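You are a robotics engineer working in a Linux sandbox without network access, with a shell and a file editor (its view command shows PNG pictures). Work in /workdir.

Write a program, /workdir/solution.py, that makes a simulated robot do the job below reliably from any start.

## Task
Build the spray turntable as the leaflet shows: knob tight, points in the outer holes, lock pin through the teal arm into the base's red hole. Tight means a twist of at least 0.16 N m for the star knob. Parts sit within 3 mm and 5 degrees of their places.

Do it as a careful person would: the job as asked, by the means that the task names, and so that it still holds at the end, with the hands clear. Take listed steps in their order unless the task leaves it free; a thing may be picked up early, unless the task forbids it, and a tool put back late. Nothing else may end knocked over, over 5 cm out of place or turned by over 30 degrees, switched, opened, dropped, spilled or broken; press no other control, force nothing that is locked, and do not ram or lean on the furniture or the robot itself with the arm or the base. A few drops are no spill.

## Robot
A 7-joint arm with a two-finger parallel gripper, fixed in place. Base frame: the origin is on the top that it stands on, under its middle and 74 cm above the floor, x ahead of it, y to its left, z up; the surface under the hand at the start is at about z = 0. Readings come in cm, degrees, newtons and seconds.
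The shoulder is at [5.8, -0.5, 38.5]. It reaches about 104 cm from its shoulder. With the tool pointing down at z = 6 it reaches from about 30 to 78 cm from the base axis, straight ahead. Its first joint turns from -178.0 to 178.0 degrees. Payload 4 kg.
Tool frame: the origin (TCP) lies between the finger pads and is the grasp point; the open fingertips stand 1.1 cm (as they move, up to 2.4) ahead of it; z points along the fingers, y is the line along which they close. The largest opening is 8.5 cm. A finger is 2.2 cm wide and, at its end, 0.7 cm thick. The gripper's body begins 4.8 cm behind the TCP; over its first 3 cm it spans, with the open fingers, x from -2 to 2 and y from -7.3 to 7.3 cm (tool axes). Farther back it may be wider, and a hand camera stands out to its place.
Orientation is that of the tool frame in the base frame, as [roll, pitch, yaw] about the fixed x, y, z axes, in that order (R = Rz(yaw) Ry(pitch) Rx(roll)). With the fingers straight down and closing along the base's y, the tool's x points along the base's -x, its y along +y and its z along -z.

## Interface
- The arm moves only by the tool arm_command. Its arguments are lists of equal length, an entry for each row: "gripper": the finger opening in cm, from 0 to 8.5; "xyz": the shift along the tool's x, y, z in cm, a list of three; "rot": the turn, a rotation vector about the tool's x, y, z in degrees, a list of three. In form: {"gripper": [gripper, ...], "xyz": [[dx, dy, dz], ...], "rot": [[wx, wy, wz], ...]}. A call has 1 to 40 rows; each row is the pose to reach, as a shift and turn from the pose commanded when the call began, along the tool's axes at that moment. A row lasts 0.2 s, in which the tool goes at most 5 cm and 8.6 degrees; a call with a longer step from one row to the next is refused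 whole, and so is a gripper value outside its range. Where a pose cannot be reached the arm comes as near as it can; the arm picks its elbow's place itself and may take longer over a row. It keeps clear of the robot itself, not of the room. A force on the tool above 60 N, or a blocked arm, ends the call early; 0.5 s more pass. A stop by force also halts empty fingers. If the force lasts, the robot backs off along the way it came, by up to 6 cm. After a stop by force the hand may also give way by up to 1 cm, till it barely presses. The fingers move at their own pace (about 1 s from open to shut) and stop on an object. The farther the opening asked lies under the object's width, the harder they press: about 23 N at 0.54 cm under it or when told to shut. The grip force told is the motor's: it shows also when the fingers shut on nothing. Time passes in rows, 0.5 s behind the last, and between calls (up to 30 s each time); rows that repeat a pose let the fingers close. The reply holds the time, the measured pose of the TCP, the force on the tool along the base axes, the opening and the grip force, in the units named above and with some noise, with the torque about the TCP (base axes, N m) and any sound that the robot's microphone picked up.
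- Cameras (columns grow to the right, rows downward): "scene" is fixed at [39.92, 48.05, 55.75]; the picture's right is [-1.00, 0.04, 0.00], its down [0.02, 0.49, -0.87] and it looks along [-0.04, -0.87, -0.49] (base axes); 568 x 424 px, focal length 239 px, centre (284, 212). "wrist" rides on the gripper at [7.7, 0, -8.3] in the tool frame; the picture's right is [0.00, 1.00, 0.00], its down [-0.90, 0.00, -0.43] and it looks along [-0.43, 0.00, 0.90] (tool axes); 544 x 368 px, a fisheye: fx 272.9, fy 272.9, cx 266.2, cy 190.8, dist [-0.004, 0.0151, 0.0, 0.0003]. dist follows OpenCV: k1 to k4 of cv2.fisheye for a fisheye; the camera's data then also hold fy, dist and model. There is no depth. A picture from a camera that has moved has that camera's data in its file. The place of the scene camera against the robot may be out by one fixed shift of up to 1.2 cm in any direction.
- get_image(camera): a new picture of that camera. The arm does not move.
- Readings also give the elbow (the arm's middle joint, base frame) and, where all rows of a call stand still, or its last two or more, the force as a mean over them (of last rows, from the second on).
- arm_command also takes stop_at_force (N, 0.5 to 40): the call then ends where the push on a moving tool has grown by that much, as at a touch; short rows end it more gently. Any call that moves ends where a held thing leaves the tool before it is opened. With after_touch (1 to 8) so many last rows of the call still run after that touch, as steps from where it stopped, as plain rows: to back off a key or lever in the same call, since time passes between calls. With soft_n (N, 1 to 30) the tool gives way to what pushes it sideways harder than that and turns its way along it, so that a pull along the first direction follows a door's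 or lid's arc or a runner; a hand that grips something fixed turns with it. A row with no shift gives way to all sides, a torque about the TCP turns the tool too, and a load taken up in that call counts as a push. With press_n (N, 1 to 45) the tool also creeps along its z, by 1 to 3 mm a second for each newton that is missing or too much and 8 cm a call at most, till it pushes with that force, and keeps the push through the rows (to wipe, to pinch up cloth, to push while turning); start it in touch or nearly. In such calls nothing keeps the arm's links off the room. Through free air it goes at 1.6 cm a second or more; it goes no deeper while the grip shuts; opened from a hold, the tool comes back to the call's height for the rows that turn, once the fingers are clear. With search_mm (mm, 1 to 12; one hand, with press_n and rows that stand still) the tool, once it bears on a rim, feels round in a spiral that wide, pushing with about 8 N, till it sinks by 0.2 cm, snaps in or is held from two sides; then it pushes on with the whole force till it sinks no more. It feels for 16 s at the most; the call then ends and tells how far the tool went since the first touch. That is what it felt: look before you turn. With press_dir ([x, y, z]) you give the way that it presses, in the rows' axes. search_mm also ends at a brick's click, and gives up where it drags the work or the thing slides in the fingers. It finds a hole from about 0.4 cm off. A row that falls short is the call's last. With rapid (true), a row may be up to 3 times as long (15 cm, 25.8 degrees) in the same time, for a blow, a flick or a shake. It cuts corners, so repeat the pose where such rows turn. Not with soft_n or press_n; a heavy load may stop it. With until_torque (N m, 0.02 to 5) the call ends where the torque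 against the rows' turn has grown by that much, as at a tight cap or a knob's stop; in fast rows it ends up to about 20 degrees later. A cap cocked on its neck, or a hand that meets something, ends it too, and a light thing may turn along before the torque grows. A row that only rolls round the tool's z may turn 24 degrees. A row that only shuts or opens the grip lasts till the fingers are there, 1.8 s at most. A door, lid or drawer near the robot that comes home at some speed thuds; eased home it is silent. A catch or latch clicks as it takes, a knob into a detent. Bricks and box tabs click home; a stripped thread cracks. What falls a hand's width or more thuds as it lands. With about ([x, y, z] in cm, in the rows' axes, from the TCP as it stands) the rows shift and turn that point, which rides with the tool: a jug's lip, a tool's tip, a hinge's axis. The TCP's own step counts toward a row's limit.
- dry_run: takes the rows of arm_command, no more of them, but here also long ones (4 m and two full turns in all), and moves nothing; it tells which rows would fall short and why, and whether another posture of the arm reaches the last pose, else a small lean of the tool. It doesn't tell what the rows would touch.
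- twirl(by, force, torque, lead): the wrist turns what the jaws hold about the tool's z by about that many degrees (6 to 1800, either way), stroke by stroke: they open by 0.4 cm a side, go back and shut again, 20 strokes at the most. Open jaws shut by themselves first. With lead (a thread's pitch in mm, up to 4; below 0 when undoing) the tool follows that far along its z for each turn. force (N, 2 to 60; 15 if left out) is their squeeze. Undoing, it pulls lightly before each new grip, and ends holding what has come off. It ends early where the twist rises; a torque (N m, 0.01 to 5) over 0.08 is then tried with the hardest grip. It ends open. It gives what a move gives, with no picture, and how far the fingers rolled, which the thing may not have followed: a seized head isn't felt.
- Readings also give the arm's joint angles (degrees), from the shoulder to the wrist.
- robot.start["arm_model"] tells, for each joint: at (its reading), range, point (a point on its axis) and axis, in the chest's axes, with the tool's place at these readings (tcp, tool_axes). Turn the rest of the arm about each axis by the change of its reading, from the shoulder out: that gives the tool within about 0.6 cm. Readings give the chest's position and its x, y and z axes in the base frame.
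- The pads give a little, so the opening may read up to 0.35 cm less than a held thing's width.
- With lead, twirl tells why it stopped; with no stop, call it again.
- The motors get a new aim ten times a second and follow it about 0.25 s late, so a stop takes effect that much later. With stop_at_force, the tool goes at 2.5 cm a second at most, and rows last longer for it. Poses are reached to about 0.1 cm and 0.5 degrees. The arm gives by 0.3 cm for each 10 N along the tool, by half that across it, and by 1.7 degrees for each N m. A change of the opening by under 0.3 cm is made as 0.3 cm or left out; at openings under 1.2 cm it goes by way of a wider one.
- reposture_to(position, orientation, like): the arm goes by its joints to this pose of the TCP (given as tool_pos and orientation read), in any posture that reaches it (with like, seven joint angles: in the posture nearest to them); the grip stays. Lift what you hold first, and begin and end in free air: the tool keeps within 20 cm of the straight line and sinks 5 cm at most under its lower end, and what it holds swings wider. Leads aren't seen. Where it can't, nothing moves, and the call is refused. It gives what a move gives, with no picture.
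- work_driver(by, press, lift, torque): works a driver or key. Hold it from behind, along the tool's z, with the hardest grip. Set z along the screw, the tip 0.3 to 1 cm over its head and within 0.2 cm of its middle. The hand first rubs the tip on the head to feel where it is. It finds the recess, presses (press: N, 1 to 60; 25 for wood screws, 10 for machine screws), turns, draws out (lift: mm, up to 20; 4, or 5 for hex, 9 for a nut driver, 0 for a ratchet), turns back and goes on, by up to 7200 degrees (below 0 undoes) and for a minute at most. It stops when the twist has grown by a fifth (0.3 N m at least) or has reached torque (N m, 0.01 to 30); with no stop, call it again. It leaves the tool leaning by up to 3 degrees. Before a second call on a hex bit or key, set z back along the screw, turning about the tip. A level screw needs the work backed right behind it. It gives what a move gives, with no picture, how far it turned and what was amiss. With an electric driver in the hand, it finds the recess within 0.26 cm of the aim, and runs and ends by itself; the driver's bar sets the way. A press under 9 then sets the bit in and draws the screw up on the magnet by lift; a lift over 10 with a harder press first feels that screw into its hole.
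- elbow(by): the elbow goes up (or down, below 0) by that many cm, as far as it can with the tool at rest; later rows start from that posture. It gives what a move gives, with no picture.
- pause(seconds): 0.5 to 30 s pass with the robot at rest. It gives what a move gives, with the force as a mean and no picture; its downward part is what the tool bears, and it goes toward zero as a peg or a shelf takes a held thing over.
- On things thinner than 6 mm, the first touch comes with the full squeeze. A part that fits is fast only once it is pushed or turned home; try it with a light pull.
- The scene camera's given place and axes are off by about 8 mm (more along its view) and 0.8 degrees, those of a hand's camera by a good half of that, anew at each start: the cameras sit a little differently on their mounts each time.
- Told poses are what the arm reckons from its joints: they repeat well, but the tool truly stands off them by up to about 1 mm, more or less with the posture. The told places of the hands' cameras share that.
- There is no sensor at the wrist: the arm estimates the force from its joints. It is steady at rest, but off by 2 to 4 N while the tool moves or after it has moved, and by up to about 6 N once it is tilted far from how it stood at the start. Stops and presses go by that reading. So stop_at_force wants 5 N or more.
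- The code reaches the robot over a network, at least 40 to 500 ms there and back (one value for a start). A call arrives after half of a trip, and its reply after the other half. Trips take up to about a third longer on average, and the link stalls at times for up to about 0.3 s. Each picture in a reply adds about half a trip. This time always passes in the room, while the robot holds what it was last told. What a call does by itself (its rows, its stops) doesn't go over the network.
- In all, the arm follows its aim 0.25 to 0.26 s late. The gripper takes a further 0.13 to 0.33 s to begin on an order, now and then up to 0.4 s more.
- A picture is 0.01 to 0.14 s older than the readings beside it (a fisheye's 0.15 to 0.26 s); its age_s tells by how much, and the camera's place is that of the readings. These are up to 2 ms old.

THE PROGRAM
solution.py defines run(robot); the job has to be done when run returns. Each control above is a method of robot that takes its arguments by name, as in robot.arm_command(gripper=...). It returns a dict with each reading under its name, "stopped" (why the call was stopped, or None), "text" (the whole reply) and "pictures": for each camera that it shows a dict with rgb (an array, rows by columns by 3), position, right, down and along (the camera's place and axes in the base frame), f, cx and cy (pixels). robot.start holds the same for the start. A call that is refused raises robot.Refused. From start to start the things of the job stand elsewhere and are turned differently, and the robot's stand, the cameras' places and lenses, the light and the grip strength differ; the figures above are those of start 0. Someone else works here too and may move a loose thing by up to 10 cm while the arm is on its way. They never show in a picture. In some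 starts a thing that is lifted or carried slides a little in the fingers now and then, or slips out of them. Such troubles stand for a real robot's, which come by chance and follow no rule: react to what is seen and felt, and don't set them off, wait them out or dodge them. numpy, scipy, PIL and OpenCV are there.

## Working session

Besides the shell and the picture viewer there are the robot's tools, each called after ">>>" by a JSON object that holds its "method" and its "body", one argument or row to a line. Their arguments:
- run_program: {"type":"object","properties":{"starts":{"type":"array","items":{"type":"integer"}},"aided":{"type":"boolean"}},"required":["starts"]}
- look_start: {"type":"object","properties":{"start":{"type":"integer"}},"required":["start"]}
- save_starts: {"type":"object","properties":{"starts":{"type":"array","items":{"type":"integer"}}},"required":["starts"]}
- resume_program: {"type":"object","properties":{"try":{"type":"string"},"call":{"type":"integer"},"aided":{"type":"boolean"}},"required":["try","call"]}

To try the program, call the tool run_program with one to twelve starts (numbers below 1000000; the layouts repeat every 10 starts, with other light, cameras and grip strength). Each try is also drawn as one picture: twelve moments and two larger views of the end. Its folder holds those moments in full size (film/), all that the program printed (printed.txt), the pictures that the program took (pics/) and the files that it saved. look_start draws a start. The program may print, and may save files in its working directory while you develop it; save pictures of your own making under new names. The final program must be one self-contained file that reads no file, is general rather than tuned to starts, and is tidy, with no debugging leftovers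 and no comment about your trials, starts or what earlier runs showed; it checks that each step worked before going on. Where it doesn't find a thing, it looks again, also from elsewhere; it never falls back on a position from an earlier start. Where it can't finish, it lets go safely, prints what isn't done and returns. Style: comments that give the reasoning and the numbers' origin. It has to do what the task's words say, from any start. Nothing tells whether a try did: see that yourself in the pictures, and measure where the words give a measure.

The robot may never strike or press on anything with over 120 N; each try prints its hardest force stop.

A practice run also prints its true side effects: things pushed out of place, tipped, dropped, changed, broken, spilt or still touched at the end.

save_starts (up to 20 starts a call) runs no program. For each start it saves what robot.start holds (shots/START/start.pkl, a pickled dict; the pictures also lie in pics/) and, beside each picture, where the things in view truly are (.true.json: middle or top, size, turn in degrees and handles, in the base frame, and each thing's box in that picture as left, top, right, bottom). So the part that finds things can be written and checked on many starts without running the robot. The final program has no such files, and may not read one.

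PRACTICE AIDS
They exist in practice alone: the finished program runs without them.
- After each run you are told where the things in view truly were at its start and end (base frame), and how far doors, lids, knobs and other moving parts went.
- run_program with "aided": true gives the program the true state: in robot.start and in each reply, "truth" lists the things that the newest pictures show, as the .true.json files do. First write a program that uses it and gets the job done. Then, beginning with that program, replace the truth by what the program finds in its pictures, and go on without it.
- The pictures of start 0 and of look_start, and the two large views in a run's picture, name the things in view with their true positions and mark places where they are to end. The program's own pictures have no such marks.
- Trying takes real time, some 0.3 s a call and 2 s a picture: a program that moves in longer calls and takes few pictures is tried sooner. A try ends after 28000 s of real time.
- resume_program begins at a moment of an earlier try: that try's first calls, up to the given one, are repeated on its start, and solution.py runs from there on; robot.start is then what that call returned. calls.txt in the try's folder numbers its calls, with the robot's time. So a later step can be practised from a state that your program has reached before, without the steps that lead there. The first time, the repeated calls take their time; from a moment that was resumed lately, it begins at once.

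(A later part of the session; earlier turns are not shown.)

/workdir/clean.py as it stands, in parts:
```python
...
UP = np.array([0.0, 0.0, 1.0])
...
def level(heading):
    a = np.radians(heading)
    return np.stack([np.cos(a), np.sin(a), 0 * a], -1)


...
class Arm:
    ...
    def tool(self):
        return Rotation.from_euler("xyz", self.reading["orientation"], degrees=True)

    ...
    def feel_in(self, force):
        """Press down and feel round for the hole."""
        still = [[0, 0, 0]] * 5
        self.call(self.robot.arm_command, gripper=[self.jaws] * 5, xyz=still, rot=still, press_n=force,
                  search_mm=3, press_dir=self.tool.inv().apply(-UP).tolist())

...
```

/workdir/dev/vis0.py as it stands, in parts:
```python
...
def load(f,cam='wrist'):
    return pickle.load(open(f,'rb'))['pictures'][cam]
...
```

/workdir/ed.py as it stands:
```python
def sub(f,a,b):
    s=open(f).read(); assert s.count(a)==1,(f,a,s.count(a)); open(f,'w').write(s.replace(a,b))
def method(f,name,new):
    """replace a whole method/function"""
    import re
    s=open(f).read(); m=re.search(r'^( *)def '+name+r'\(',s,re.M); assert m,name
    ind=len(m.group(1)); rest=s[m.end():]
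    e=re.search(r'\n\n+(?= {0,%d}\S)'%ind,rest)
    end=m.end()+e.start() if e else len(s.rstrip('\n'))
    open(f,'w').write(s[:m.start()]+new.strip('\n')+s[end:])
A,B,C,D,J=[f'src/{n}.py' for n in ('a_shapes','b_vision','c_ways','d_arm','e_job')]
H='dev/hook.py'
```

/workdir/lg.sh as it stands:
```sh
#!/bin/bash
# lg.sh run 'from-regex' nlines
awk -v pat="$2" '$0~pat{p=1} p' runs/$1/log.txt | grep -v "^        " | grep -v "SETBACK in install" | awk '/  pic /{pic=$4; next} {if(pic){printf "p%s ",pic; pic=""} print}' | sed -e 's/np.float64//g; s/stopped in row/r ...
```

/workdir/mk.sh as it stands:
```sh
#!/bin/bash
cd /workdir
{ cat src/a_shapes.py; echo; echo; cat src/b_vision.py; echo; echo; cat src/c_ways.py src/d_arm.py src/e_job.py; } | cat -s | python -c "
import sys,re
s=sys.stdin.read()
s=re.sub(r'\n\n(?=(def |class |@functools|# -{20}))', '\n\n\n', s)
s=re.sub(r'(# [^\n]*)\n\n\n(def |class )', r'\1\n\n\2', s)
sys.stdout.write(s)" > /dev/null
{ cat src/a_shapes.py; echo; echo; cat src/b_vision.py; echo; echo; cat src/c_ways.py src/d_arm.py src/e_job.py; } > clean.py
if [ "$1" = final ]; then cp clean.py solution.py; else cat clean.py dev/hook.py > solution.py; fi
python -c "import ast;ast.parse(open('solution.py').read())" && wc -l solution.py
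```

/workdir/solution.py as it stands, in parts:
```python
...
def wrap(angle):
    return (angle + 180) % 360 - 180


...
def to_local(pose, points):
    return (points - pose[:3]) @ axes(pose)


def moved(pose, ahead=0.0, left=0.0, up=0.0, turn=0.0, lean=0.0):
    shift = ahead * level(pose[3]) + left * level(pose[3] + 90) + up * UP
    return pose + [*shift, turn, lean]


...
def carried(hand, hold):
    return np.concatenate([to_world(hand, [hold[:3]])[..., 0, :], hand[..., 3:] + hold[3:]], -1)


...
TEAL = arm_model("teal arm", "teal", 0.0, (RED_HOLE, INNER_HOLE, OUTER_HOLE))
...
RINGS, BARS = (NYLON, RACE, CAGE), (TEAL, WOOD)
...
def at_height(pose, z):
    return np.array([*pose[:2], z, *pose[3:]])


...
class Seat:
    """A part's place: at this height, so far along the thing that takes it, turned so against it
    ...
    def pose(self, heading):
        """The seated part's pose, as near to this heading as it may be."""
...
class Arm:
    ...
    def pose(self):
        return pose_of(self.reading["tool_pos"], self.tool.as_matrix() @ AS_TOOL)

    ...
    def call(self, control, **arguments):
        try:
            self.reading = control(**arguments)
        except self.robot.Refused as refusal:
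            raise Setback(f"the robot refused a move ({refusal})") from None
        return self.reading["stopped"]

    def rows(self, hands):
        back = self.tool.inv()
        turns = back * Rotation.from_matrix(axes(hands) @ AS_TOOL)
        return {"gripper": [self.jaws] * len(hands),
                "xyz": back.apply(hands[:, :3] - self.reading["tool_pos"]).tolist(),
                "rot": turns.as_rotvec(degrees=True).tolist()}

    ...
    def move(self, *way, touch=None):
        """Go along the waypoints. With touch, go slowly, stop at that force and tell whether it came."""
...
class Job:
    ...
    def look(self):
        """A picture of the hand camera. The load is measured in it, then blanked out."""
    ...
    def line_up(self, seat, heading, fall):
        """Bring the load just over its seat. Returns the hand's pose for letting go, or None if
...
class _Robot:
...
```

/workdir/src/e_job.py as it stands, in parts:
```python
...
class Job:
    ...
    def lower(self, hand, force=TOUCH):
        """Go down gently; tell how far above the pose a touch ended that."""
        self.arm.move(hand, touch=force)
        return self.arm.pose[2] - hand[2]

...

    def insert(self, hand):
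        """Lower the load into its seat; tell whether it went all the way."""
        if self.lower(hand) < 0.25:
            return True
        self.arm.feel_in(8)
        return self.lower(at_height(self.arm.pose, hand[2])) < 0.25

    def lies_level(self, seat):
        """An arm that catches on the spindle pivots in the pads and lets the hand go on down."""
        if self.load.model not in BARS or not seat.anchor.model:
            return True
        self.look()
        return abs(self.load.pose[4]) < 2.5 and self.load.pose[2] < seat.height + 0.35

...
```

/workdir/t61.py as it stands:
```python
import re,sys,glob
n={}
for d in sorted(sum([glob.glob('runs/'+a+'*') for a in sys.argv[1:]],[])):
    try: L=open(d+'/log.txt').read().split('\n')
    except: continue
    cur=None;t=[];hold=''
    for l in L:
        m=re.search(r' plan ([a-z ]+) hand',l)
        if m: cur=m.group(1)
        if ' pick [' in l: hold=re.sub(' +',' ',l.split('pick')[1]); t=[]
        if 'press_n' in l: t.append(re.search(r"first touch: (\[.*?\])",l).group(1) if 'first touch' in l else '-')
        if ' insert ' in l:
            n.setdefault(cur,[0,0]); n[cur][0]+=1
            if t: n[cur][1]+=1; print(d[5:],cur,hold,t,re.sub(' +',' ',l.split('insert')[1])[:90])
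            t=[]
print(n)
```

>>> {"method": "run_program", "body": {
  "starts": [61,67,69,71],
  "aided": true
}}

```text
start 61: the program ran to its end; ended at 799 s after 459 calls; force stops 0; side effects: none; picture: runs/022_start61/film.png
truly, at the start (base frame, cm): turntable base middle [35.0, 30.0, 4.1], turned 147.0 degrees; bearing race middle [66.2, 47.7, 1.8], turned -169.0 degrees; roller cage middle [67.6, 40.6, 1.9], turned -169.0 degrees; bearing race middle [58.4, 46.2, 1.8], turned -169.0 degrees; lower cross arm middle [67.6, 27.1, 0.9], turned 171.0 degrees; upper cross arm middle [5.0, 26.5, 0.9], turned -180.0 degrees; nylon washer middle [59.7, 39.1, 1.8], turned -169.0 degrees; lock pin middle [-1.8, 34.8, 4.4], turned 173.0 degrees; painting point middle [17.6, 42.9, 2.8], turned 73.0 degrees; painting point middle [9.2, 33.6, 3.7], turned 173.0 degrees; painting point middle [4.4, 40.1, 3.7], turned 173.0 degrees; painting point middle [3.7, 34.2, 3.7], turned 173.0 degrees; star knob middle [-1.1, 40.8, 3.8], turned 173.0 degrees; leaflet middle [41.4, 2.3, 13.3], turned 172.0 degrees; bearing board middle [63.0, 43.4, 0.8], turned -169.0 degrees
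truly, at the end (base frame, cm): turntable base middle [35.0, 30.0, 4.1], turned 147.0 degrees; lower cross arm middle [35.0, 30.1, 5.4], turned 147.0 degrees; upper cross arm middle [35.0, 30.0, 5.4], turned -123.0 degrees; nylon washer middle [35.0, 30.0, 6.5], turned 120.0 degrees; lock pin middle [30.4, 33.1, 4.5], turned 174.0 degrees; painting point middle [47.5, 21.8, 7.5], turned -4.0 degrees; painting point middle [43.3, 42.5, 7.5], turned 100.0 degrees; painting point middle [26.7, 17.5, 7.5], turned 127.0 degrees; painting point middle [22.5, 38.3, 7.5], turned 143.0 degrees; star knob middle [35.0, 30.0, 8.2], turned 83.0 degrees; leaflet middle [41.4, 2.3, 13.3], turned 172.0 degrees
The turntable is built.
real 1249

start 67: the program ran to its end; ended at 730 s after 380 calls; force stops 0; side effects: none; picture: runs/022_start67/film.png
truly, at the start (base frame, cm): turntable base middle [46.9, -2.6, 4.1], turned 84.0 degrees; bearing race middle [79.7, -9.0, 1.8], turned 172.0 degrees; roller cage middle [78.7, -16.1, 1.9], turned 172.0 degrees; bearing race middle [71.8, -7.9, 1.8], turned 172.0 degrees; lower cross arm middle [64.8, -28.1, 0.9], turned 122.0 degrees; upper cross arm middle [19.1, 18.0, 0.9], turned 132.0 degrees; nylon washer middle [70.8, -15.0, 1.8], turned 172.0 degrees; lock pin middle [30.6, 21.3, 4.4], turned 154.0 degrees; painting point middle [46.8, 31.3, 1.1], turned -86.0 degrees; painting point middle [40.4, 16.4, 3.7], turned 154.0 degrees; painting point middle [38.1, 24.2, 3.7], turned 154.0 degrees; painting point middle [35.5, 18.8, 3.7], turned 154.0 degrees; star knob middle [33.2, 26.6, 3.8], turned 154.0 degrees; point block middle [36.8, 21.5, 1.2], turned 154.0 degrees
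truly, at the end (base frame, cm): turntable base middle [46.9, -2.6, 4.1], turned 84.0 degrees; lower cross arm middle [47.0, -2.6, 5.4], turned -95.0 degrees; upper cross arm middle [47.0, -2.6, 5.4], turned 175.0 degrees; nylon washer middle [46.9, -2.6, 6.5], turned -107.0 degrees; lock pin middle [47.5, 2.8, 4.5], turned 152.0 degrees; painting point middle [48.3, 12.3, 7.5], turned -24.0 degrees; painting point middle [61.9, -4.0, 7.5], turned 124.0 degrees; painting point middle [32.0, -1.3, 7.5], turned 168.0 degrees; painting point middle [45.6, -17.6, 7.5], turned 94.0 degrees; star knob middle [46.9, -2.6, 8.2], turned 152.0 degrees; leaflet middle [26.6, -22.8, 13.3], turned 121.0 degrees; point block middle [36.8, 21.5, 1.2], turned 154.0 degrees
The turntable is built.
real 1115

start 69: the program ran to its end; ended at 862 s after 436 calls; force stops 0; side effects: none; picture: runs/022_start69/film.png
truly, at the start (base frame, cm): turntable base middle [44.3, -18.0, 4.1], turned 53.0 degrees; bearing race middle [74.4, -22.2, 1.8], turned 171.0 degrees; roller cage middle [73.3, -29.3, 1.9], turned 171.0 degrees; bearing race middle [66.5, -21.0, 1.8], turned 171.0 degrees; lower cross arm middle [56.8, -46.5, 0.9], turned 127.0 degrees; upper cross arm middle [23.0, 1.2, 0.9], turned 140.0 degrees; nylon washer middle [65.4, -28.1, 1.8], turned 171.0 degrees; lock pin middle [32.0, 16.6, 4.4], turned 109.0 degrees; painting point middle [41.3, 8.1, 3.7], turned 109.0 degrees; painting point middle [35.6, 6.2, 3.7], turned 109.0 degrees; painting point middle [39.5, 13.3, 3.7], turned 109.0 degrees; painting point middle [33.8, 11.4, 3.7], turned 109.0 degrees; star knob middle [37.7, 18.5, 3.8], turned 109.0 degrees; bearing board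 middle [69.9, -25.1, 0.8], turned 171.0 degrees; leaflet middle [21.9, -37.6, 13.3], turned 136.0 degrees
truly, at the end (base frame, cm): turntable base middle [44.3, -18.0, 4.1], turned 53.0 degrees; lower cross arm middle [44.3, -18.0, 5.4], turned -126.0 degrees; upper cross arm middle [44.3, -18.0, 5.4], turned 145.0 degrees; nylon washer middle [44.3, -18.0, 6.5], turned -130.0 degrees; lock pin middle [47.5, -13.5, 4.5], turned 95.0 degrees; painting point middle [56.5, -26.7, 7.5], turned 94.0 degrees; painting point middle [35.6, -30.2, 7.5], turned 79.0 degrees; painting point middle [32.1, -9.3, 7.5], turned 79.0 degrees; painting point middle [53.0, -5.8, 7.5], turned 94.0 degrees; star knob middle [44.3, -18.0, 8.2], turned 122.0 degrees; leaflet middle [21.9, -37.6, 13.3], turned 136.0 degrees; bearing board middle [69.9, -25.1, 0.8], turned 171.0 degrees
wooden arm: the wooden arm doesn't go in
The turntable is built.
real 1412

start 71: the program ran to its end; ended at 763 s after 431 calls; force stops 0; side effects: none; picture: runs/022_start71/film.png
truly, at the start (base frame, cm): turntable base middle [35.0, 30.0, 4.1], turned 147.0 degrees; bearing race middle [66.2, 47.7, 1.8], turned -169.0 degrees; roller cage middle [67.6, 40.6, 1.9], turned -169.0 degrees; bearing race middle [58.4, 46.2, 1.8], turned -169.0 degrees; lower cross arm middle [67.6, 27.1, 0.9], turned 171.0 degrees; upper cross arm middle [5.0, 26.5, 0.9], turned -180.0 degrees; nylon washer middle [59.7, 39.1, 1.8], turned -169.0 degrees; lock pin middle [-1.8, 34.8, 4.4], turned 173.0 degrees; painting point middle [17.6, 42.9, 2.8], turned 73.0 degrees; painting point middle [9.2, 33.6, 3.7], turned 173.0 degrees; painting point middle [4.4, 40.1, 3.7], turned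 173.0 degrees; painting point middle [3.7, 34.2, 3.7], turned 173.0 degrees; star knob middle [-1.1, 40.8, 3.8], turned 173.0 degrees; point block middle [4.1, 37.2, 1.2], turned 173.0 degrees
truly, at the end (base frame, cm): turntable base middle [35.0, 30.0, 4.1], turned 147.0 degrees; lower cross arm middle [35.1, 30.0, 5.4], turned 147.0 degrees; upper cross arm middle [35.1, 30.0, 5.4], turned -123.0 degrees; nylon washer middle [35.1, 30.0, 6.5], turned 130.0 degrees; lock pin middle [30.5, 33.0, 4.5], turned 174.0 degrees; painting point middle [47.6, 21.7, 7.5], turned -2.0 degrees; painting point middle [43.3, 42.6, 7.5], turned 98.0 degrees; painting point middle [26.9, 17.5, 7.5], turned 128.0 degrees; painting point middle [22.5, 38.3, 7.5], turned 144.0 degrees; star knob middle [35.0, 30.0, 8.2], turned 76.0 degrees; leaflet middle [41.4, 2.3, 13.3], turned 172.0 degrees
The turntable is built.
real 1193
```

```bash
cd /workdir; f() { ./lg.sh $1 "$2" $3 215 | grep -v -e " dry " -e " elbow {" ; echo; }; f 022_start69 '= teal arm' 130 | awk '/= wooden/{exit} 1' | tail -n +6 | sed 's/F \[[^]]*\] o [0-9.]* //'; grep -h "lies_level [TF]" runs/022*/log.txt | sed 's/  */ /g'; python t61.py 022 | cut -c1-180
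```

```text
 170 c111 arm_c {'stop_at_force': 10} [26.19, -1.62, 2.79] [-20 54 -7 138 -28 1 4] 
 172 c112 pick [-3.53 0. -2.93 -0. 15.2 ] o4.0 
p27 178 c116 measure_hold s0.99 [-3.42 0.01 -3.32 -0.21 21.38] [ 44.27 -17.91 9.99 -36.68 6.25] err[-0.03 -0.11 -0.01] a0.3 tilt6 
 178 c116 track [ 44.27 -18.11 5.4 53.14 0. ] err[-0.03 -0.11 -0. ] a0.1 tilt0 
p28 181 c119 measure_hold s1.00 [-3.42 0.01 -3.33 -0.22 21.41] [ 44.27 -18.2 10.39 -37.03 0.21] err[-0.03 -0.1 -0.11] a-0.0 tilt0 
 181 c119 track [ 44.29 -18.13 5.4 53.08 0. ] err[-0.01 -0.13 -0. ] a0.1 tilt0 
p29 183 c121 measure_hold s0.99 [-3.42 0.01 -3.33 -0.2 21.41] [ 44.33 -18.14 9.66 -36.99 -0.18] err[-0.07 -0.04 -0.04] a0.0 tilt0 
 183 c121 track [ 44.3 -18.14 5.4 53.03 0. ] err[-0. -0.14 -0. ] a0.0 tilt0 
 187 c123 arm_c {'stop_at_force': 7} [47.85, -20.84, 8.7] [-22 59 13 77 -15 66 3] ["row 9: TOUCH
 192 c124 arm_c {'press_n': 8} [48.05, -20.9, 7.35] [-22 67 13 66 -14 79 0] ['the tool went since the first touch: [0.26, -0.01, -1.01]', 'row 5: it sank and bears again, or is held from two 
 194 c125 arm_c {'stop_at_force': 7} [48.06, -20.94, 7.35] [-23 67 13 65 -15 79 1] 
 194 c125 insert True [ 0.25 -0.16 0.1 -360.14 -8.29] hand [ 47.81 -20.78 7.25 323.23 -21.41] 
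p30 194 c126 measure_hold s0.79 [-3.71 0.01 -2.96 -0.11 14.66] [ 44.31 -18.14 6.6 -37.06 -15. ] err[-0.19 0.06 -0.1 ] a-0.1 tilt15 
 194 c126 lies_level False [ 44.31 -18.14 6.6 -37.06 -15. ] 
p31 196 c128 measure_hold s1.00 [-3.58 0.01 -2.88 0.09 14.52] [ 44.39 -18.18 10.58 -36.88 -14.66] err[-0.11 -0.08 -0.02] a0.1 tilt15 
p32 199 c131 measure_hold s0.98 [-3.59 -0.01 -2.87 0.07 14.45] [ 44.24 -18.23 10.49 -36.93 -0.42] err[-0.06 -0.03 -0.01] a0.1 tilt1 
 199 c131 track [ 44.25 -18.06 5.4 50.92 0. ] err[-0.05 -0.16 -0. ] a-0.1 tilt0 
p33 201 c133 measure_hold s0.99 [-3.59 -0.01 -2.87 0.08 14.45] [ 44.24 -18.07 9.59 -39.11 0.11] err[-0.06 -0.07 -0.01] a-0.1 tilt0 
 201 c133 track [ 44.26 -18.08 5.4 50.94 0. ] err[-0.04 -0.18 -0. ] a-0.1 tilt0 
 205 c135 arm_c {'stop_at_force': 7} [47.35, -20.7, 8.97] [-21 54 13 88 -16 55 2] ["row 8: TOUCH
 211 c136 arm_c {'press_n': 8} [47.57, -20.57, 8.03] [-21 56 12 86 -16 56 2] ['the tool went since the first touch: [0.17, 0.19, -0.87]', 'row 5: it sank and bears again, or is held from two 
 212 c137 arm_c {'stop_at_force': 7} [47.57, -20.59, 8.02] [-21 56 12 85 -16 56 2] ["row 3: TOUCH
 212 c137 insert False [ 0.17 0.04 0.73 -358.94 -1.45] hand [ 47.4 -20.63 7.29 320.86 -14.45] 
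p34 214 c139 measure_hold s0.98 [-3.59 -0. -2.86 0.07 14.3 ] [ 44.26 -18.02 9.68 -37.97 -1.49] err[-0.04 -0.12 -0.02] a0.0 tilt1 
p35 217 c142 measure_hold s0.96 [-3.59 -0.02 -2.86 0.06 14.29] [ 44.23 -18.15 10.42 -38.93 0.03] err[-0.07 -0.05 -0.08] a0.1 tilt1 
 217 c142 track [ 44.26 -18.1 5.4 53.48 0. ] err[-0.04 -0.1 -0. ] a-0.5 tilt0 
p36 218 c144 measure_hold s0.98 [-3.59 -0.01 -2.86 0.08 14.3 ] [ 44.23 -18.05 9.7 -36.56 0.1 ] err[-0.07 -0.05 -0.1 ] a-0.6 tilt1 
 218 c144 track [ 44.25 -18.11 5.4 53.45 0. ] err[-0.05 -0.11 -0. ] a-0.5 tilt0 
 222 c146 arm_c {'stop_at_force': 7} [47.72, -20.73, 8.92] [-21 55 13 86 -14 56 3] ["row 8: TOUCH
 228 c147 arm_c {'press_n': 8} [47.86, -20.72, 7.52] [-21 62 13 75 -14 68 1] ['the tool went since the first touch: [0.18, 0.09, -1.09]', 'row 5: it sank and bears again, or is held from tw
 229 c148 arm_c {'stop_at_force': 7} [47.86, -20.76, 7.53] [-22 62 12 75 -14 68 2] 
 229 c148 insert True [ 0.12 -0.06 0.24 -359.94 -8.8 ] hand [ 47.74 -20.7 7.29 323.38 -14.3 ] 
p37 229 c149 measure_hold s0.98 [-3.65 -0.01 -2.57 0.08 10.2 ] [ 44.38 -18.21 6.6 -36.49 -12.87] err[-0.02 -0.11 -0. ] a-0.5 tilt13 
 229 c149 lies_level False [ 44.38 -18.21 6.6 -36.49 -12.87] 
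p38 231 c151 measure_hold s1.00 [-3.65 -0. -2.58 0.08 10.26] [ 44.32 -18.17 10.32 -36.44 -12.26] err[-0.08 -0.07 -0.08] a-0.4 tilt12 
p39 234 c154 measure_hold s0.99 [-3.64 -0. -2.56 0.09 10.08] [ 44.23 -18.11 10.43 -36.41 -0.33] err[-0.07 -0.11 -0.07] a-0.4 tilt0 
 234 c154 track [ 44.24 -18.07 5.4 52.42 0. ] err[-0.06 -0.17 -0. ] a-0.6 tilt0 
p40 236 c156 measure_hold s0.96 [-3.64 -0.01 -2.56 0.09 10.08] [ 44.23 -18.06 9.72 -37.4 -0.23] err[-0.07 -0.06 -0.08] a-0.4 tilt0 
 236 c156 track [ 44.26 -18.06 5.4 52.43 0. ] err[-0.04 -0.16 -0. ] a-0.6 tilt0 
 240 c158 arm_c {'stop_at_force': 7} [47.59, -20.37, 8.96] [-19 52 14 92 -17 48 4] ["row 8: TOUCH
 259 c159 arm_c {'press_n': 8} [47.35, -20.67, 7.07] [-20 54 13 92 -17 47 3] ['the tool went since the first touch: [-0.13, -0.19, -0.04]']
 260 c160 arm_c {'stop_at_force': 7} [47.32, -20.7, 7.08] [-20 54 13 92 -18 47 2] 
 260 c160 insert True [ -0.22 -0.3 -0.2 -363.03 -1.02] hand [ 47.54 -20.4 7.28 322.33 -10.08] 
p41 260 c161 measure_hold s0.90 [-3.68 -0.01 -2.43 0.03 8.01] [ 44.2 -18.07 5.39 -40.69 -3.12] err[-0.1 -0.07 -0.11] a0.3 tilt3 
 260 c161 lies_level False [ 44.2 -18.07 5.39 -40.69 -3.12] 
p42 262 c163 measure_hold s0.96 [-3.69 -0. -2.44 0. 8.05] [ 44.18 -17.99 9.7 -40.76 -2.85] err[-0.12 -0.09 -0.1 ] a0.2 tilt3 
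p43 265 c166 measure_hold s0.98 [-3.68 -0.01 -2.43 0.01 8.07] [ 44.27 -18.07 10.36 -37.99 -0.07] err[-0.03 -0.07 -0.14] a0.0 tilt0 
 265 c166 track [ 44.2 -18.09 5.4 49.05 0. ] err[-0.1 -0.19 -0. ] a0.1 tilt0 
p44 267 c168 measure_hold s0.97 [-3.68 -0.01 -2.44 0.01 8.07] [ 44.21 -18.14 9.7 -40.84 0.12] err[-0.09 -0.04 -0.1 ] a0.2 tilt0 
 267 c168 track [ 44.23 -18.09 5.4 49.07 0. ] err[-0.07 -0.19 -0. ] a0.1 tilt0 
 271 c170 arm_c {'stop_at_force': 7} [47.12, -20.78, 8.6] [-20 51 13 96 -18 44 2] ["row 8: TOUCH
 276 c171 arm_c {'press_n': 8} [47.25, -20.57, 8.04] [-20 52 13 95 -17 44 2] ['the tool went since the first touch: [0.12, 0.22, -0.54]', 'row 5: it sank and bears again, or is held from two
 278 c172 arm_c {'stop_at_force': 7} [47.25, -20.6, 8.04] [-20 52 13 95 -17 44 2] ["row 3: TOUCH
 278 c172 insert False [ 0.1 0.21 0.74 -359.26 -0.53] hand [ 47.15 -20.81 7.3 319.06 -8.07] 
p45 279 c174 measure_hold s0.98 [-3.69 -0. -2.38 -0.02 7.29] [ 44.21 -18.04 9.81 -40.2 -1.25] err[-0.09 -0.14 -0.09] a-0.2 tilt1 
p46 289 c182 measure_hold s0.97 [-3.69 0.01 -2.39 -0.1 7.29] [ 41.26 -16.71 32.04 -25.54 17.46] err[-0.04 -0.11 -0.06] a-0.5 tilt17 
p47 294 c186 measure_hold s0.97 [-3.68 -0.01 -2.41 0.01 7.37] [ 41.47 -19.9 32.02 34.93 17.47] err[-0.03 -0.1 -0.08] a-0.1 tilt17 
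p48 301 c190 measure_hold s0.96 [-3.7 -0. -2.38 -0. 7.23] [ 43.92 -14.87 32.01 -85.54 16.86] err[-0.08 -0.07 -0.09] a-0.5 tilt17 
 301 c190 take_stock mount [-0.03 0.06 0.03 -0.27 0.26 0.09]
p49 312 c194 measure_hold s0.98 [-3.7 -0.01 -2.38 -0.02 7.26] [ 44.16 -18.15 10.48 -42.3 -0.04] err[-0.04 -0.05 -0.12] a-0.3 tilt0 
 312 c194 track [ 44.28 -18.11 5.4 47.65 0. ] err[-0.02 -0.21 -0. ] a-0.3 tilt0 
p50 314 c196 measure_hold s0.98 [-3.7 -0. -2.38 -0.03 7.26] [ 44.28 -18.16 9.71 -42.32 -0.04] err[-0.12 -0.06 -0.09] a-0.3 tilt0 
 314 c196 track [ 44.26 -18.07 5.4 47.64 0. ] err[-0.04 -0.17 -0. ] a-0.4 tilt0 
 318 c198 arm_c {'stop_at_force': 7} [47.15, -20.76, 7.29] [-24 52 6 96 -10 40 -6] 
 318 c198 insert True [ -0.05 -0.02 -0. -359.98 -0.04] hand [ 47.2 -20.74 7.29 317.68 -7.26] 
p51 318 c199 measure_hold s0.84 [-3.7 -0.01 -2.38 -0.01 7.22] [ 44.23 -18.1 5.4 -42.29 -0.09] err[-0.07 -0.1 -0.1 ] a-0.3 tilt0 
 318 c199 lies_level True [ 44.23 -18.1 5.4 -42.29 -0.09] 
p52 322 c202 track [ 44.29 -18.12 5.4 47.58 0. ] err[-0.01 -0.12 -0. ] a-0.4 tilt0 
 322 c202 sits wooden arm True share 0.99 [-0.03 -0. -0. 0.12 -0. ] 
 322 c202 confirm wooden arm True [ 44.29 -18.12 5.4 317.58 -0. ] err[-0.01 -0.12 -0. ] a-0.4 tilt0 
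 153 c96 lies_level True [ 35.06 30.09 5.46 -33.11 0.23] 
 211 c176 lies_level True [ 6.95 26.65 1.1 -179.85 -0.12] 
 247 c201 lies_level False [35.1 30.27 6.27 57.13 -6.95] 
 262 c215 lies_level True [35.02 30.11 5.49 55.9 -0.7 ] 
 156 c100 lies_level True [46.93 -2.66 5.44 84.49 0.01] 
 186 c124 lies_level True [47.04 -2.63 5.37 -5.33 -0. ] 
 153 c97 lies_level True [ 44.14 -18.06 5.44 53.22 -0.14] 
 194 c126 lies_level False [ 44.31 -18.14 6.6 -37.06 -15. ] 
 229 c149 lies_level False [ 44.38 -18.21 6.6 -36.49 -12.87] 
 260 c161 lies_level False [ 44.2 -18.07 5.39 -40.69 -3.12] 
 318 c199 lies_level True [ 44.23 -18.1 5.4 -42.29 -0.09] 
 151 c96 lies_level True [ 35.1 30.03 5.4 -32.62 0.01] 
 203 c164 lies_level True [ 7.06 26.53 1.03 179.96 -0.03] 
 242 c191 lies_level True [35.07 30.07 5.33 57.35 -0.14] 
022_start69 wooden arm  [-3.53 0. -2.93 -0. 15.2 ] o4.0  ['[0.26, -0.01, -1.01]']  True [ 0.25 -0.16 0.1 -360.14 -8.29] hand [ 47.81 -20.78 7.25 323.23 -21.41] 
022_start69 wooden arm  [-3.53 0. -2.93 -0. 15.2 ] o4.0  ['[0.17, 0.19, -0.87]']  False [ 0.17 0.04 0.73 -358.94 -1.45] hand [ 47.4 -20.63 7.29 320.86 -14.45] 
022_start69 wooden arm  [-3.53 0. -2.93 -0. 15.2 ] o4.0  ['[0.18, 0.09, -1.09]']  True [ 0.12 -0.06 0.24 -359.94 -8.8 ] hand [ 47.74 -20.7 7.29 323.38 -14.3 ] 
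022_start69 wooden arm  [-3.53 0. -2.93 -0. 15.2 ] o4.0  ['[-0.13, -0.19, -0.04]']  True [ -0.22 -0.3 -0.2 -363.03 -1.02] hand [ 47.54 -20.4 7.28 322.33 -10.08] 
022_start69 wooden arm  [-3.53 0. -2.93 -0. 15.2 ] o4.0  ['[0.12, 0.22, -0.54]']  False [ 0.1 0.21 0.74 -359.26 -0.53] hand [ 47.15 -20.81 7.3 319.06 -8.07] 
022_start69 lock pin  [-0.06 -0. -1.49 0. -0.1 ] o1.76  ['[0.09, -0.2, -0.06]']  True [-0.08 0.09 -0.39 0.31 0.27] hand [ 47.85 -14.06 10.25 15. 0.33] 
{'bearing race': [8, 0], 'roller cage': [4, 0], 'teal arm': [4, 0], 'wooden arm': [12, 5], 'nylon washer': [4, 0], 'star knob': [4, 0], 'lock pin': [4, 1], 'painting point': [16, 0
```

```bash
cd /workdir; cat > mkexp.py <<'E'
# mkexp.py RUN PIC body.py : solution.py that takes over the job's state at that picture, then runs body
import sys,pickle,subprocess,numpy as np
run,n,body=sys.argv[1],int(sys.argv[2]),sys.argv[3]
subprocess.run('./mk.sh')
d=pickle.load(open(f'runs/{run}/{n:03d}.pkl','rb'))['dev']
L=lambda a: None if a is None else np.asarray(a).tolist()
st=dict(mount=L(d['mount']),load=d['load'],hold=L(d['hold']),things=[(a,L(p),s) for a,p,s in d['things']])
open('solution.py','a').write(f'''
_ST={st!r}
def run(robot):
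    j=Job(_Robot(robot)); j.mount=np.array(_ST['mount'])
    for t,(name,p,seat) in zip(j.bench.things,_ST['things']):
        t.pose=None if p is None else np.array(p)
        if seat: t.seat=Seat(j.base,p[2],8.1) if t.model not in BARS else Seat(j.base if t.model is TEAL else j.teal,5.4,8.1,turn=0 if t.model is TEAL else 90)
        if name==_ST['load'] and not seat and not j.load: j.load=t; j.grasp=j.hold=np.array(_ST['hold']); j.arm.jaws=0
    body(j)
'''+open(body).read())
E
cat > dev/x1.py <<'E'
def slow(j,target,force,step):
    a=j.arm; n=min(int(np.linalg.norm(target[:3]-a.pose[:3])/step)+1,36)
    hands=np.linspace(a.pose,a.pose+wrap(target-a.pose),n+1)[1:]; hands=np.vstack([hands,hands[-1],hands[-1]])
    return a.call(a.robot.arm_command,**a.rows(hands),stop_at_force=force)
def body(j):
    seat=j.steps['wooden arm'].args[1][0]; a=j.arm
    for off in [(0,0),(.1,0),(-.1,0),(0,.1),(0,-.1),(.2,0),(-.2,0),(0,.2),(0,-.2),(.2,.2),(-.2,.2),(.2,-.2),(-.2,-.2),(0,0)]:
        hand=None
        while hand is None:
            j.look(); hand=j.line_up(seat,carried(a.pose,j.hold)[3],0)
        above=a.pose[2]; hand=moved(hand,*off); l0=j.hold[4]
        a.move(moved(hand,up=2.1)); e=to_local(hand*[1,1,1,1,0],a.pose[:3])
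        s=slow(j,hand,5,0.12)
        z=a.pose[2]-hand[2]; F=a.reading['contact_force']; M=a.reading.get('moment'); j.look()
        print(off,'exec',e[:2],'z %.2f'%z,'F',F,'M',M,'pivot %.1f'%(j.hold[4]-l0),'teal',j.teal.pose[[0,1,3]],flush=True)
        a.move(at_height(a.pose,above))
E
python mkexp.py 022_start69 29 dev/x1.py; sed -n 119,124p runs/022_start69/calls.txt
```

```text
1812 solution.py
119 181.3 s get_image
120 182.9 s arm_command
121 183.1 s get_image
122 184.6 s arm_command
123 187.1 s arm_command
124 192.3 s arm_command
```

>>> {"method": "resume_program", "body": {
  "try": "022_start69",
  "call": 121,
  "aided": true
}}

```text
start 69: the program ran to its end; ended at 299 s after 112 calls; force stops 0; side effects: tt upper is still touched; picture: runs/023_start69/film.png
truly, at the start (base frame, cm): turntable base middle [44.3, -18.0, 4.1], turned 53.0 degrees; bearing race middle [74.4, -22.2, 1.8], turned 171.0 degrees; roller cage middle [73.3, -29.3, 1.9], turned 171.0 degrees; bearing race middle [66.5, -21.0, 1.8], turned 171.0 degrees; lower cross arm middle [56.8, -46.5, 0.9], turned 127.0 degrees; upper cross arm middle [23.0, 1.2, 0.9], turned 140.0 degrees; nylon washer middle [65.4, -28.1, 1.8], turned 171.0 degrees; lock pin middle [32.0, 16.6, 4.4], turned 109.0 degrees; painting point middle [41.3, 8.1, 3.7], turned 109.0 degrees; painting point middle [35.6, 6.2, 3.7], turned 109.0 degrees; painting point middle [39.5, 13.3, 3.7], turned 109.0 degrees; painting point middle [33.8, 11.4, 3.7], turned 109.0 degrees; star knob middle [37.7, 18.5, 3.8], turned 109.0 degrees; bearing board middle [69.9, -25.1, 0.8], turned 171.0 degrees; leaflet middle [21.9, -37.6, 13.3], turned 136.0 degrees
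truly, at the end (base frame, cm): turntable base middle [44.3, -18.0, 4.1], turned 53.0 degrees; lower cross arm middle [44.3, -18.0, 5.4], turned -126.0 degrees; upper cross arm middle [44.3, -18.1, 9.7], turned 144.0 degrees; nylon washer middle [65.4, -28.1, 1.8], turned 171.0 degrees; lock pin middle [32.0, 16.6, 4.4], turned 109.0 degrees; painting point middle [41.3, 8.1, 3.7], turned 109.0 degrees; painting point middle [35.6, 6.2, 3.7], turned 109.0 degrees; painting point middle [39.5, 13.3, 3.7], turned 109.0 degrees; painting point middle [33.8, 11.4, 3.7], turned 109.0 degrees; star knob middle [37.7, 18.5, 3.8], turned 109.0 degrees; bearing board middle [69.9, -25.1, 0.8], turned 171.0 degrees; leaflet middle [21.9, -37.6, 13.3], turned 136.0 degrees; point block middle [36.6, 12.3, 1.2], turned 109.0 degrees
(0, 0) exec [ 0.04 -0.06] z 1.26 F [-1.1, 1.7, -2.1] M [-0.28, -0.11, 0.01] pivot 0.0 teal [ 44.32 -18.12  53.01]
(0.1, 0) exec [-0.01 -0.03] z 1.67 F [-0.5, 1.1, 0.3] M [-0.25, 0.02, 0.07] pivot -0.0 teal [ 44.25 -18.12  53.05]
(-0.1, 0) exec [-0.04 -0.08] z -0.03 F [0.9, 2.1, -3.0] M [-0.35, 0.04, 0.2] pivot -0.0 teal [ 44.29 -18.11  52.98]
(0, 0.1) exec [-0.03  0.03] z 1.67 F [-0.5, 1.8, -1.7] M [-0.24, -0.05, -0.06] pivot -0.0 teal [ 44.27 -18.12  52.91]
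(0, -0.1) exec [-0.01  0.03] z 1.25 F [0.4, 1.9, -3.5] M [-0.2, 0.05, 0.01] pivot -0.0 teal [ 44.29 -18.12  52.88]
(0.2, 0) exec [-0.06  0.01] z 1.36 F [-0.3, 1.8, 0.5] M [-0.26, -0.11, 0.07] pivot 0.0 teal [ 44.29 -18.13  53.35]
(-0.2, 0) exec [-0.01  0.01] z 0.75 F [3.0, 0.8, -1.5] M [-0.15, 0.05, 0.2] pivot 0.0 teal [ 44.26 -18.13  53.35]
(0, 0.2) exec [0.04 0.04] z 1.72 F [0.1, 1.9, -2.2] M [-0.31, 0.02, 0.06] pivot 0.0 teal [ 44.3  -18.11  53.26]
(0, -0.2) exec [-0.01 -0.01] z 1.66 F [0.5, 2.2, -3.2] M [-0.15, 0.14, 0.13] pivot 0.0 teal [ 44.28 -18.13  53.4 ]
(0.2, 0.2) exec [-0.02  0.05] z 1.65 F [1.7, 2.2, -2.8] M [-0.26, 0.34, 0.19] pivot -0.1 teal [ 44.29 -18.14  53.82]
(-0.2, 0.2) exec [ 0.02 -0.02] z 1.72 F [1.2, 2.1, -3.1] M [-0.22, 0.32, 0.12] pivot 0.0 teal [ 44.28 -18.13  53.68]
(0.2, -0.2) exec [-0.05 -0.01] z 1.70 F [0.0, 2.1, -1.4] M [-0.23, -0.07, 0.1] pivot 0.0 teal [ 44.3  -18.16  53.67]
(-0.2, -0.2) exec [-0.01 -0.04] z 1.70 F [0.3, 2.2, 0.6] M [-0.38, 0.23, 0.18] pivot 0.0 teal [ 44.3  -18.13  53.73]
(0, 0) exec [-0.02 -0.06] z 1.64 F [0.0, 1.6, -1.3] M [-0.18, -0.1, 0.12] pivot 0.0 teal [ 44.27 -18.13  53.72]
```

```bash
cd /workdir; cat > dev/x2.py <<'E'
def slow(j,target,force,step):
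    a=j.arm; n=min(int(np.linalg.norm(target[:3]-a.pose[:3])/step)+1,36)
    hands=np.linspace(a.pose,a.pose+wrap(target-a.pose),n+1)[1:]; hands=np.vstack([hands,hands[-1],hands[-1]])
    return a.call(a.robot.arm_command,**a.rows(hands),stop_at_force=force)
def rub(a,shift,force):
    back=a.tool.inv(); rows=[back.apply(shift*k).tolist() for k in (.34,.67,1,1,1)]
    return a.call(a.robot.arm_command,gripper=[a.jaws]*5,xyz=rows,rot=[[0,0,0]]*5,press_n=force,press_dir=back.apply(-UP).tolist())
def body(j):
    seat=j.steps['wooden arm'].args[1][0]; a=j.arm
    for force in (4,7):
      for off in [(0,0),(.1,.1),(-.3,.1),(.1,-.25),(-.3,-.25),(-.1,.15),(.15,-.05)]:
        hand=None
        while hand is None:
            j.look(); hand=j.line_up(seat,carried(a.pose,j.hold)[3],0)
        above=a.pose[2]; hand=moved(hand,*off); l0=j.hold[4]
        a.move(moved(hand,up=2.1)); slow(j,hand,5,0.15)
        zs=[a.pose[2]-hand[2]]; at=np.zeros(3)
        for k in range(1,17):
            if zs[-1]<.25: break
            to=level(hand[3]+45+90*k)*min(.1+.02*k,.4); rub(a,to-at,force); at=to; zs.append(a.pose[2]-hand[2])
        F=a.reading['contact_force']; e=wrap(a.pose-hand); j.look()
        print(force,off,'z',np.array(zs),'F',F,'end',e,'pivot %.1f'%(j.hold[4]-l0),'bar',j.load.pose[[2,4]],'teal',j.teal.pose[[0,1,3]],flush=True)
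        a.move(at_height(a.pose,above))
E
python mkexp.py 022_start69 29 dev/x2.py
```

```text
1812 solution.py
```

>>> {"method": "resume_program", "body": {
  "try": "022_start69",
  "call": 121,
  "aided": true
}}

```text
start 69: the program ran to its end; ended at 554 s after 258 calls; force stops 0; side effects: tt upper is still touched; picture: runs/024_start69/film.png
truly, at the start (base frame, cm): turntable base middle [44.3, -18.0, 4.1], turned 53.0 degrees; bearing race middle [74.4, -22.2, 1.8], turned 171.0 degrees; roller cage middle [73.3, -29.3, 1.9], turned 171.0 degrees; bearing race middle [66.5, -21.0, 1.8], turned 171.0 degrees; lower cross arm middle [56.8, -46.5, 0.9], turned 127.0 degrees; upper cross arm middle [23.0, 1.2, 0.9], turned 140.0 degrees; nylon washer middle [65.4, -28.1, 1.8], turned 171.0 degrees; lock pin middle [32.0, 16.6, 4.4], turned 109.0 degrees; painting point middle [41.3, 8.1, 3.7], turned 109.0 degrees; painting point middle [35.6, 6.2, 3.7], turned 109.0 degrees; painting point middle [39.5, 13.3, 3.7], turned 109.0 degrees; painting point middle [33.8, 11.4, 3.7], turned 109.0 degrees; star knob middle [37.7, 18.5, 3.8], turned 109.0 degrees; bearing board middle [69.9, -25.1, 0.8], turned 171.0 degrees; leaflet middle [21.9, -37.6, 13.3], turned 136.0 degrees
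truly, at the end (base frame, cm): turntable base middle [44.3, -18.0, 4.1], turned 53.0 degrees; lower cross arm middle [44.3, -18.0, 5.4], turned -110.0 degrees; upper cross arm middle [44.4, -17.9, 10.7], turned 158.0 degrees; nylon washer middle [65.4, -28.1, 1.8], turned 171.0 degrees; lock pin middle [32.0, 16.6, 4.4], turned 109.0 degrees; painting point middle [41.3, 8.1, 3.7], turned 109.0 degrees; painting point middle [35.6, 6.2, 3.7], turned 109.0 degrees; painting point middle [39.5, 13.3, 3.7], turned 109.0 degrees; painting point middle [33.8, 11.4, 3.7], turned 109.0 degrees; star knob middle [37.7, 18.5, 3.8], turned 109.0 degrees; bearing board middle [69.9, -25.1, 0.8], turned 171.0 degrees; leaflet middle [21.9, -37.6, 13.3], turned 136.0 degrees; point block middle [36.6, 12.3, 1.2], turned 109.0 degrees
 pivot -0.8 bar [ 5.34 -1.52] teal [ 44.29 -18.12  53.07]
4 (0.1, 0.1) z [1.72 1.53 1.54 1.54 1.52 1.52 1.49 1.3  1.25 1.17 0.69 0.22] F [-3.1, 7.1, 1.3] end [-0.22 -0.02  0.22 -0.04 -0.88] pivot -0.6 bar [ 5.7  -1.47] teal [ 44.33 -18.12  55.44]
4 (-0.3, 0.1) z [1.73 1.66 1.73 1.63 1.6  1.61 1.34 0.95 0.78 0.55 0.08] F [6.6, -1.4, 0.6] end [ 0.07 -0.13  0.08  0.12  0.24] pivot -0.1 bar [5.46 0.18] teal [ 44.32 -18.13  60.41]
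4 (0.1, -0.25) z [1.72 1.65 1.66 1.61 1.63 1.6  1.56 1.51 1.61 1.54 1.26 1.26 1.25 0.82 0.8  0.73 0.72] F [-5.0, 5.2, 2.4] end [ 0.08  0.27  0.72 -0.04 -0.7 ] pivot -0.3 bar [ 6.22 -1.  ] teal [ 44.24 -18.11  60.11]
4 (-0.3, -0.25) z [1.7  1.67 1.63 1.59 1.56 1.61 1.6  1.56 1.55 1.57 1.61 1.54 1.55 1.33 1.35 1.32 1.32] F [-3.6, -1.4, 2.8] end [ 0.38 -0.11  1.32  0.13 -0.22] pivot -0.3 bar [ 6.78 -0.54] teal [ 44.3  -18.09  60.85]
4 (-0.1, 0.15) z [ 1.28  0.76  0.38 -0.09] F [-2.7, 3.3, 2.0] end [ 0.05 -0.13 -0.09 -0.04 -0.23] pivot -0.1 bar [ 5.31 -0.3 ] teal [ 44.27 -18.06  62.22]
4 (0.15, -0.05) z [1.65 1.64 1.54 1.52 1.55 1.18 0.55 0.2 ] F [-5.2, 6.0, -0.2] end [-0.14  0.08  0.2   0.01 -0.62] pivot -1.1 bar [ 5.71 -1.73] teal [ 44.29 -18.06  62.04]
7 (0, 0) z [ 0.84 -0.12] F [-2.8, 1.4, 10.4] end [ 0.01  0.14 -0.12 -0.21 -0.29] pivot -0.1 bar [ 5.32 -0.41] teal [ 44.3  -18.16  64.78]
7 (0.1, 0.1) z [1.72 1.31 1.04 0.74 0.54 0.57 0.54 0.4  0.41 0.43 0.4  0.36 0.37 0.39 0.36 0.29 0.31] F [-5.9, -1.0, 5.5] end [ 0.15 -0.1   0.31 -0.05 -0.85] pivot -9.4 bar [  6.34 -10.24] teal [ 44.35 -18.11  64.07]
7 (-0.3, 0.1) z [0.85 0.81 0.81 0.8  0.8  0.81 0.82 0.8  0.8  0.82 0.82 0.79 0.79 0.82 0.82 0.79 0.78] F [-3.3, -0.8, 6.1] end [ 0.16 -0.12  0.78  0.17 -0.38] pivot -0.1 bar [ 6.18 -0.38] teal [ 44.35 -18.11  60.71]
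7 (0.1, -0.25) z [1.7  1.25 1.11 1.04 0.98 0.94 0.93 0.87 0.85 0.6  0.44 0.31 0.3  0.18] F [3.5, -0.1, 4.0] end [ 0.13  0.14  0.18 -0.11 -0.21] pivot -6.8 bar [ 5.38 -7.03] teal [ 44.31 -18.06  65.36]
7 (-0.3, -0.25) z [ 0.91  0.74  0.39  0.37  0.37  0.39  0.38  0.37 -0.06] F [1.6, -1.5, 1.8] end [ 0.31 -0.   -0.06  0.   -0.  ] pivot 0.3 bar [5.27 0.38] teal [ 44.21 -18.07  65.16]
7 (-0.1, 0.15) z [ 0.81  0.7   0.68  0.64  0.63  0.63  0.63  0.63  0.62  0.63  0.62  0.6   0.61  0.26 -0.12] F [4.7, -0.6, 0.5] end [-0.06 -0.28 -0.12  0.4   0.38] pivot 0.1 bar [5.27 0.45] teal [ 44.24 -18.05  66.73]
7 (0.15, -0.05) z [0.21] F [0.7, 1.3, 1.5] end [ 0.02  0.08  0.21  0.11 -0.4 ] pivot 0.2 bar [ 5.64 -0.17] teal [ 44.19 -18.12  68.47]
```

```bash
cd /workdir; cat > dev/x3.py <<'E'
def feel(j,force,about,mm):
    a=j.arm; still=[[0,0,0]]*5; back=a.tool.inv(); kw={}
    if about: kw['about']=back.apply(carried(a.pose,j.hold)[:3]-a.pose[:3]).tolist()
    a.call(a.robot.arm_command,gripper=[a.jaws]*5,xyz=still,rot=still,press_n=force,search_mm=mm,press_dir=back.apply(-UP).tolist(),**kw)
def body(j):
    seat=j.steps['wooden arm'].args[1][0]; a=j.arm
    for off in [(.05,.05),(-.2,.1),(.05,-.12),(-.2,-.12)]:
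      for force,about,mm in ((8,0,3),(8,1,3),(3,0,2)):
        hand=None
        while hand is None:
            j.look(); hand=j.line_up(seat,carried(a.pose,j.hold)[3],0)
        above=a.pose[2]; hand=moved(hand,*off); l0=j.hold[4]
        a.move(at_height(hand,above)); zs=[j.lower(hand)]; ls=[]
        for k in range(3):
            if zs[-1]<.25: break
            feel(j,force,about,mm); ls.append(a.pose[4]-hand[4]); zs.append(j.lower(at_height(a.pose,hand[2])))
        e=wrap(a.pose-hand); j.look()
        print(force,about,off,'z',np.array(zs),'tilt',np.array(ls),'pivot %.1f'%(j.hold[4]-l0),'bar',j.load.pose[[2,4]],'teal %.1f'%j.teal.pose[3],flush=True)
        a.move(at_height(a.pose,above))
E
python mkexp.py 022_start69 29 dev/x3.py
```

```text
1812 solution.py
```

>>> {"method": "resume_program", "body": {
  "try": "022_start69",
  "call": 121,
  "aided": true
}}

```text
start 69: the program ran to its end; ended at 458 s after 132 calls; force stops 0; side effects: tt upper is still touched; picture: runs/025_start69/film.png
truly, at the start (base frame, cm): turntable base middle [44.3, -18.0, 4.1], turned 53.0 degrees; bearing race middle [74.4, -22.2, 1.8], turned 171.0 degrees; roller cage middle [73.3, -29.3, 1.9], turned 171.0 degrees; bearing race middle [66.5, -21.0, 1.8], turned 171.0 degrees; lower cross arm middle [56.8, -46.5, 0.9], turned 127.0 degrees; upper cross arm middle [23.0, 1.2, 0.9], turned 140.0 degrees; nylon washer middle [65.4, -28.1, 1.8], turned 171.0 degrees; lock pin middle [32.0, 16.6, 4.4], turned 109.0 degrees; painting point middle [41.3, 8.1, 3.7], turned 109.0 degrees; painting point middle [35.6, 6.2, 3.7], turned 109.0 degrees; painting point middle [39.5, 13.3, 3.7], turned 109.0 degrees; painting point middle [33.8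, 11.4, 3.7], turned 109.0 degrees; star knob middle [37.7, 18.5, 3.8], turned 109.0 degrees; bearing board middle [69.9, -25.1, 0.8], turned 171.0 degrees; leaflet middle [21.9, -37.6, 13.3], turned 136.0 degrees
truly, at the end (base frame, cm): turntable base middle [44.3, -18.0, 4.1], turned 53.0 degrees; lower cross arm middle [44.3, -18.0, 5.4], turned -132.0 degrees; upper cross arm middle [44.3, -18.0, 9.8], turned 138.0 degrees; nylon washer middle [65.4, -28.1, 1.8], turned 171.0 degrees; lock pin middle [32.0, 16.6, 4.4], turned 109.0 degrees; painting point middle [41.3, 8.1, 3.7], turned 109.0 degrees; painting point middle [35.6, 6.2, 3.7], turned 109.0 degrees; painting point middle [39.5, 13.3, 3.7], turned 109.0 degrees; painting point middle [33.8, 11.4, 3.7], turned 109.0 degrees; star knob middle [37.7, 18.5, 3.8], turned 109.0 degrees; bearing board middle [69.9, -25.1, 0.8], turned 171.0 degrees; leaflet middle [21.9, -37.6, 13.3], turned 136.0 degrees; point block middle [36.6, 12.3, 1.2], turned 109.0 degrees
8 0 (0.05, 0.05) z [ 1.59 -0.19] tilt [-1.29] pivot -1.7 bar [ 5.41 -2.99] teal 53.1
8 1 (0.05, 0.05) z [ 0.71 -0.13] tilt [0.31] pivot -1.6 bar [ 5.34 -1.23] teal 54.8
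3 0 (0.05, 0.05) z [ 1.62  0.71  0.71 -0.01] tilt [-1.53 -1.33 -1.23] pivot -0.9 bar [ 5.51 -2.03] teal 53.9
8 0 (-0.2, 0.1) z [1.66 0.02] tilt [-1.54] pivot -0.2 bar [ 5.5 -1.6] teal 51.4
8 1 (-0.2, 0.1) z [ 1.66 -0.05] tilt [1.] pivot -1.2 bar [ 5.35 -0.21] teal 51.7
3 0 (-0.2, 0.1) z [ 0.8  -0.01] tilt [-0.27] pivot -0.1 bar [ 5.38 -0.12] teal 51.1
8 0 (0.05, -0.12) z [1.56 0.14] tilt [-8.02] pivot -5.6 bar [  6.5  -13.71] teal 50.2
8 1 (0.05, -0.12) z [1.76 1.09 0.22] tilt [-2.3  -3.49] pivot -9.4 bar [  6.6  -13.38] teal 49.7
3 0 (0.05, -0.12) z [ 1.64  0.76 -0.  ] tilt [-0.83 -1.33] pivot 1.1 bar [ 5.36 -0.15] teal 48.3
8 0 (-0.2, -0.12) z [1.69 0.76 0.03] tilt [-0.89 -1.69] pivot -0.9 bar [ 5.6  -2.56] teal 48.3
8 1 (-0.2, -0.12) z [ 1.69  0.83 -0.04] tilt [1.91 1.41] pivot -1.7 bar [ 5.43 -0.61] teal 49.0
3 0 (-0.2, -0.12) z [ 1.69 -0.01] tilt [0.11] pivot -0.2 bar [ 5.47 -0.32] teal 48.7
```

```bash
cd /workdir; cat > e10.py <<'E'
from ed import *
method(J,'insert','''
    def insert(self, hand):
        """Lower the load into its seat; tell whether it went all the way."""
        if self.lower(hand) < 0.25:
            return True
        # The notches catch at two heights. An arm is gripped off its middle, so a firm push would tip it.
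        for _ in range(3):
            self.arm.feel_in(3 if self.load.model in BARS else 8)
            if self.lower(at_height(self.arm.pose, hand[2])) < 0.25:
                return True
        return False
''')
sub(J,'abs(self.load.pose[4]) < 2.5 and','abs(self.load.pose[4]) < 5 and')
E
python e10.py; cat > dev/x4.py <<'E'
def body(j):
    seat=j.steps['wooden arm'].args[1][0]; a=j.arm; n=[0]; MM=[3]
    def feel(force):
        still=[[0,0,0]]*5; n[0]+=1
        a.call(a.robot.arm_command,gripper=[a.jaws]*5,xyz=still,rot=still,press_n=force,search_mm=MM[0],press_dir=a.tool.inv().apply(-UP).tolist())
    a.feel_in=feel
    for off in [(.05,.05),(-.2,.1),(.05,-.12),(-.2,-.12),(.12,0),(0,.15),(0,-.15),(.1,-.1)]:
      for MM[0] in (2,3):
        hand=None
        while hand is None:
            j.look(); hand=j.line_up(seat,carried(a.pose,j.hold)[3],0)
        above=a.pose[2]; hand=moved(hand,*off); l0=j.hold[4]; n[0]=0
        a.move(at_height(hand,above)); ok=j.insert(hand); e=wrap(a.pose-hand); lv=j.lies_level(seat)
        print(MM,off,ok,lv,'feels',n,'tilt %.1f'%e[4],'pivot %.1f'%(j.hold[4]-l0),'bar',j.load.pose[[2,4]],flush=True)
        a.move(at_height(a.pose,above))
E
python mkexp.py 022_start69 29 dev/x4.py
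```

```text
1816 solution.py
```

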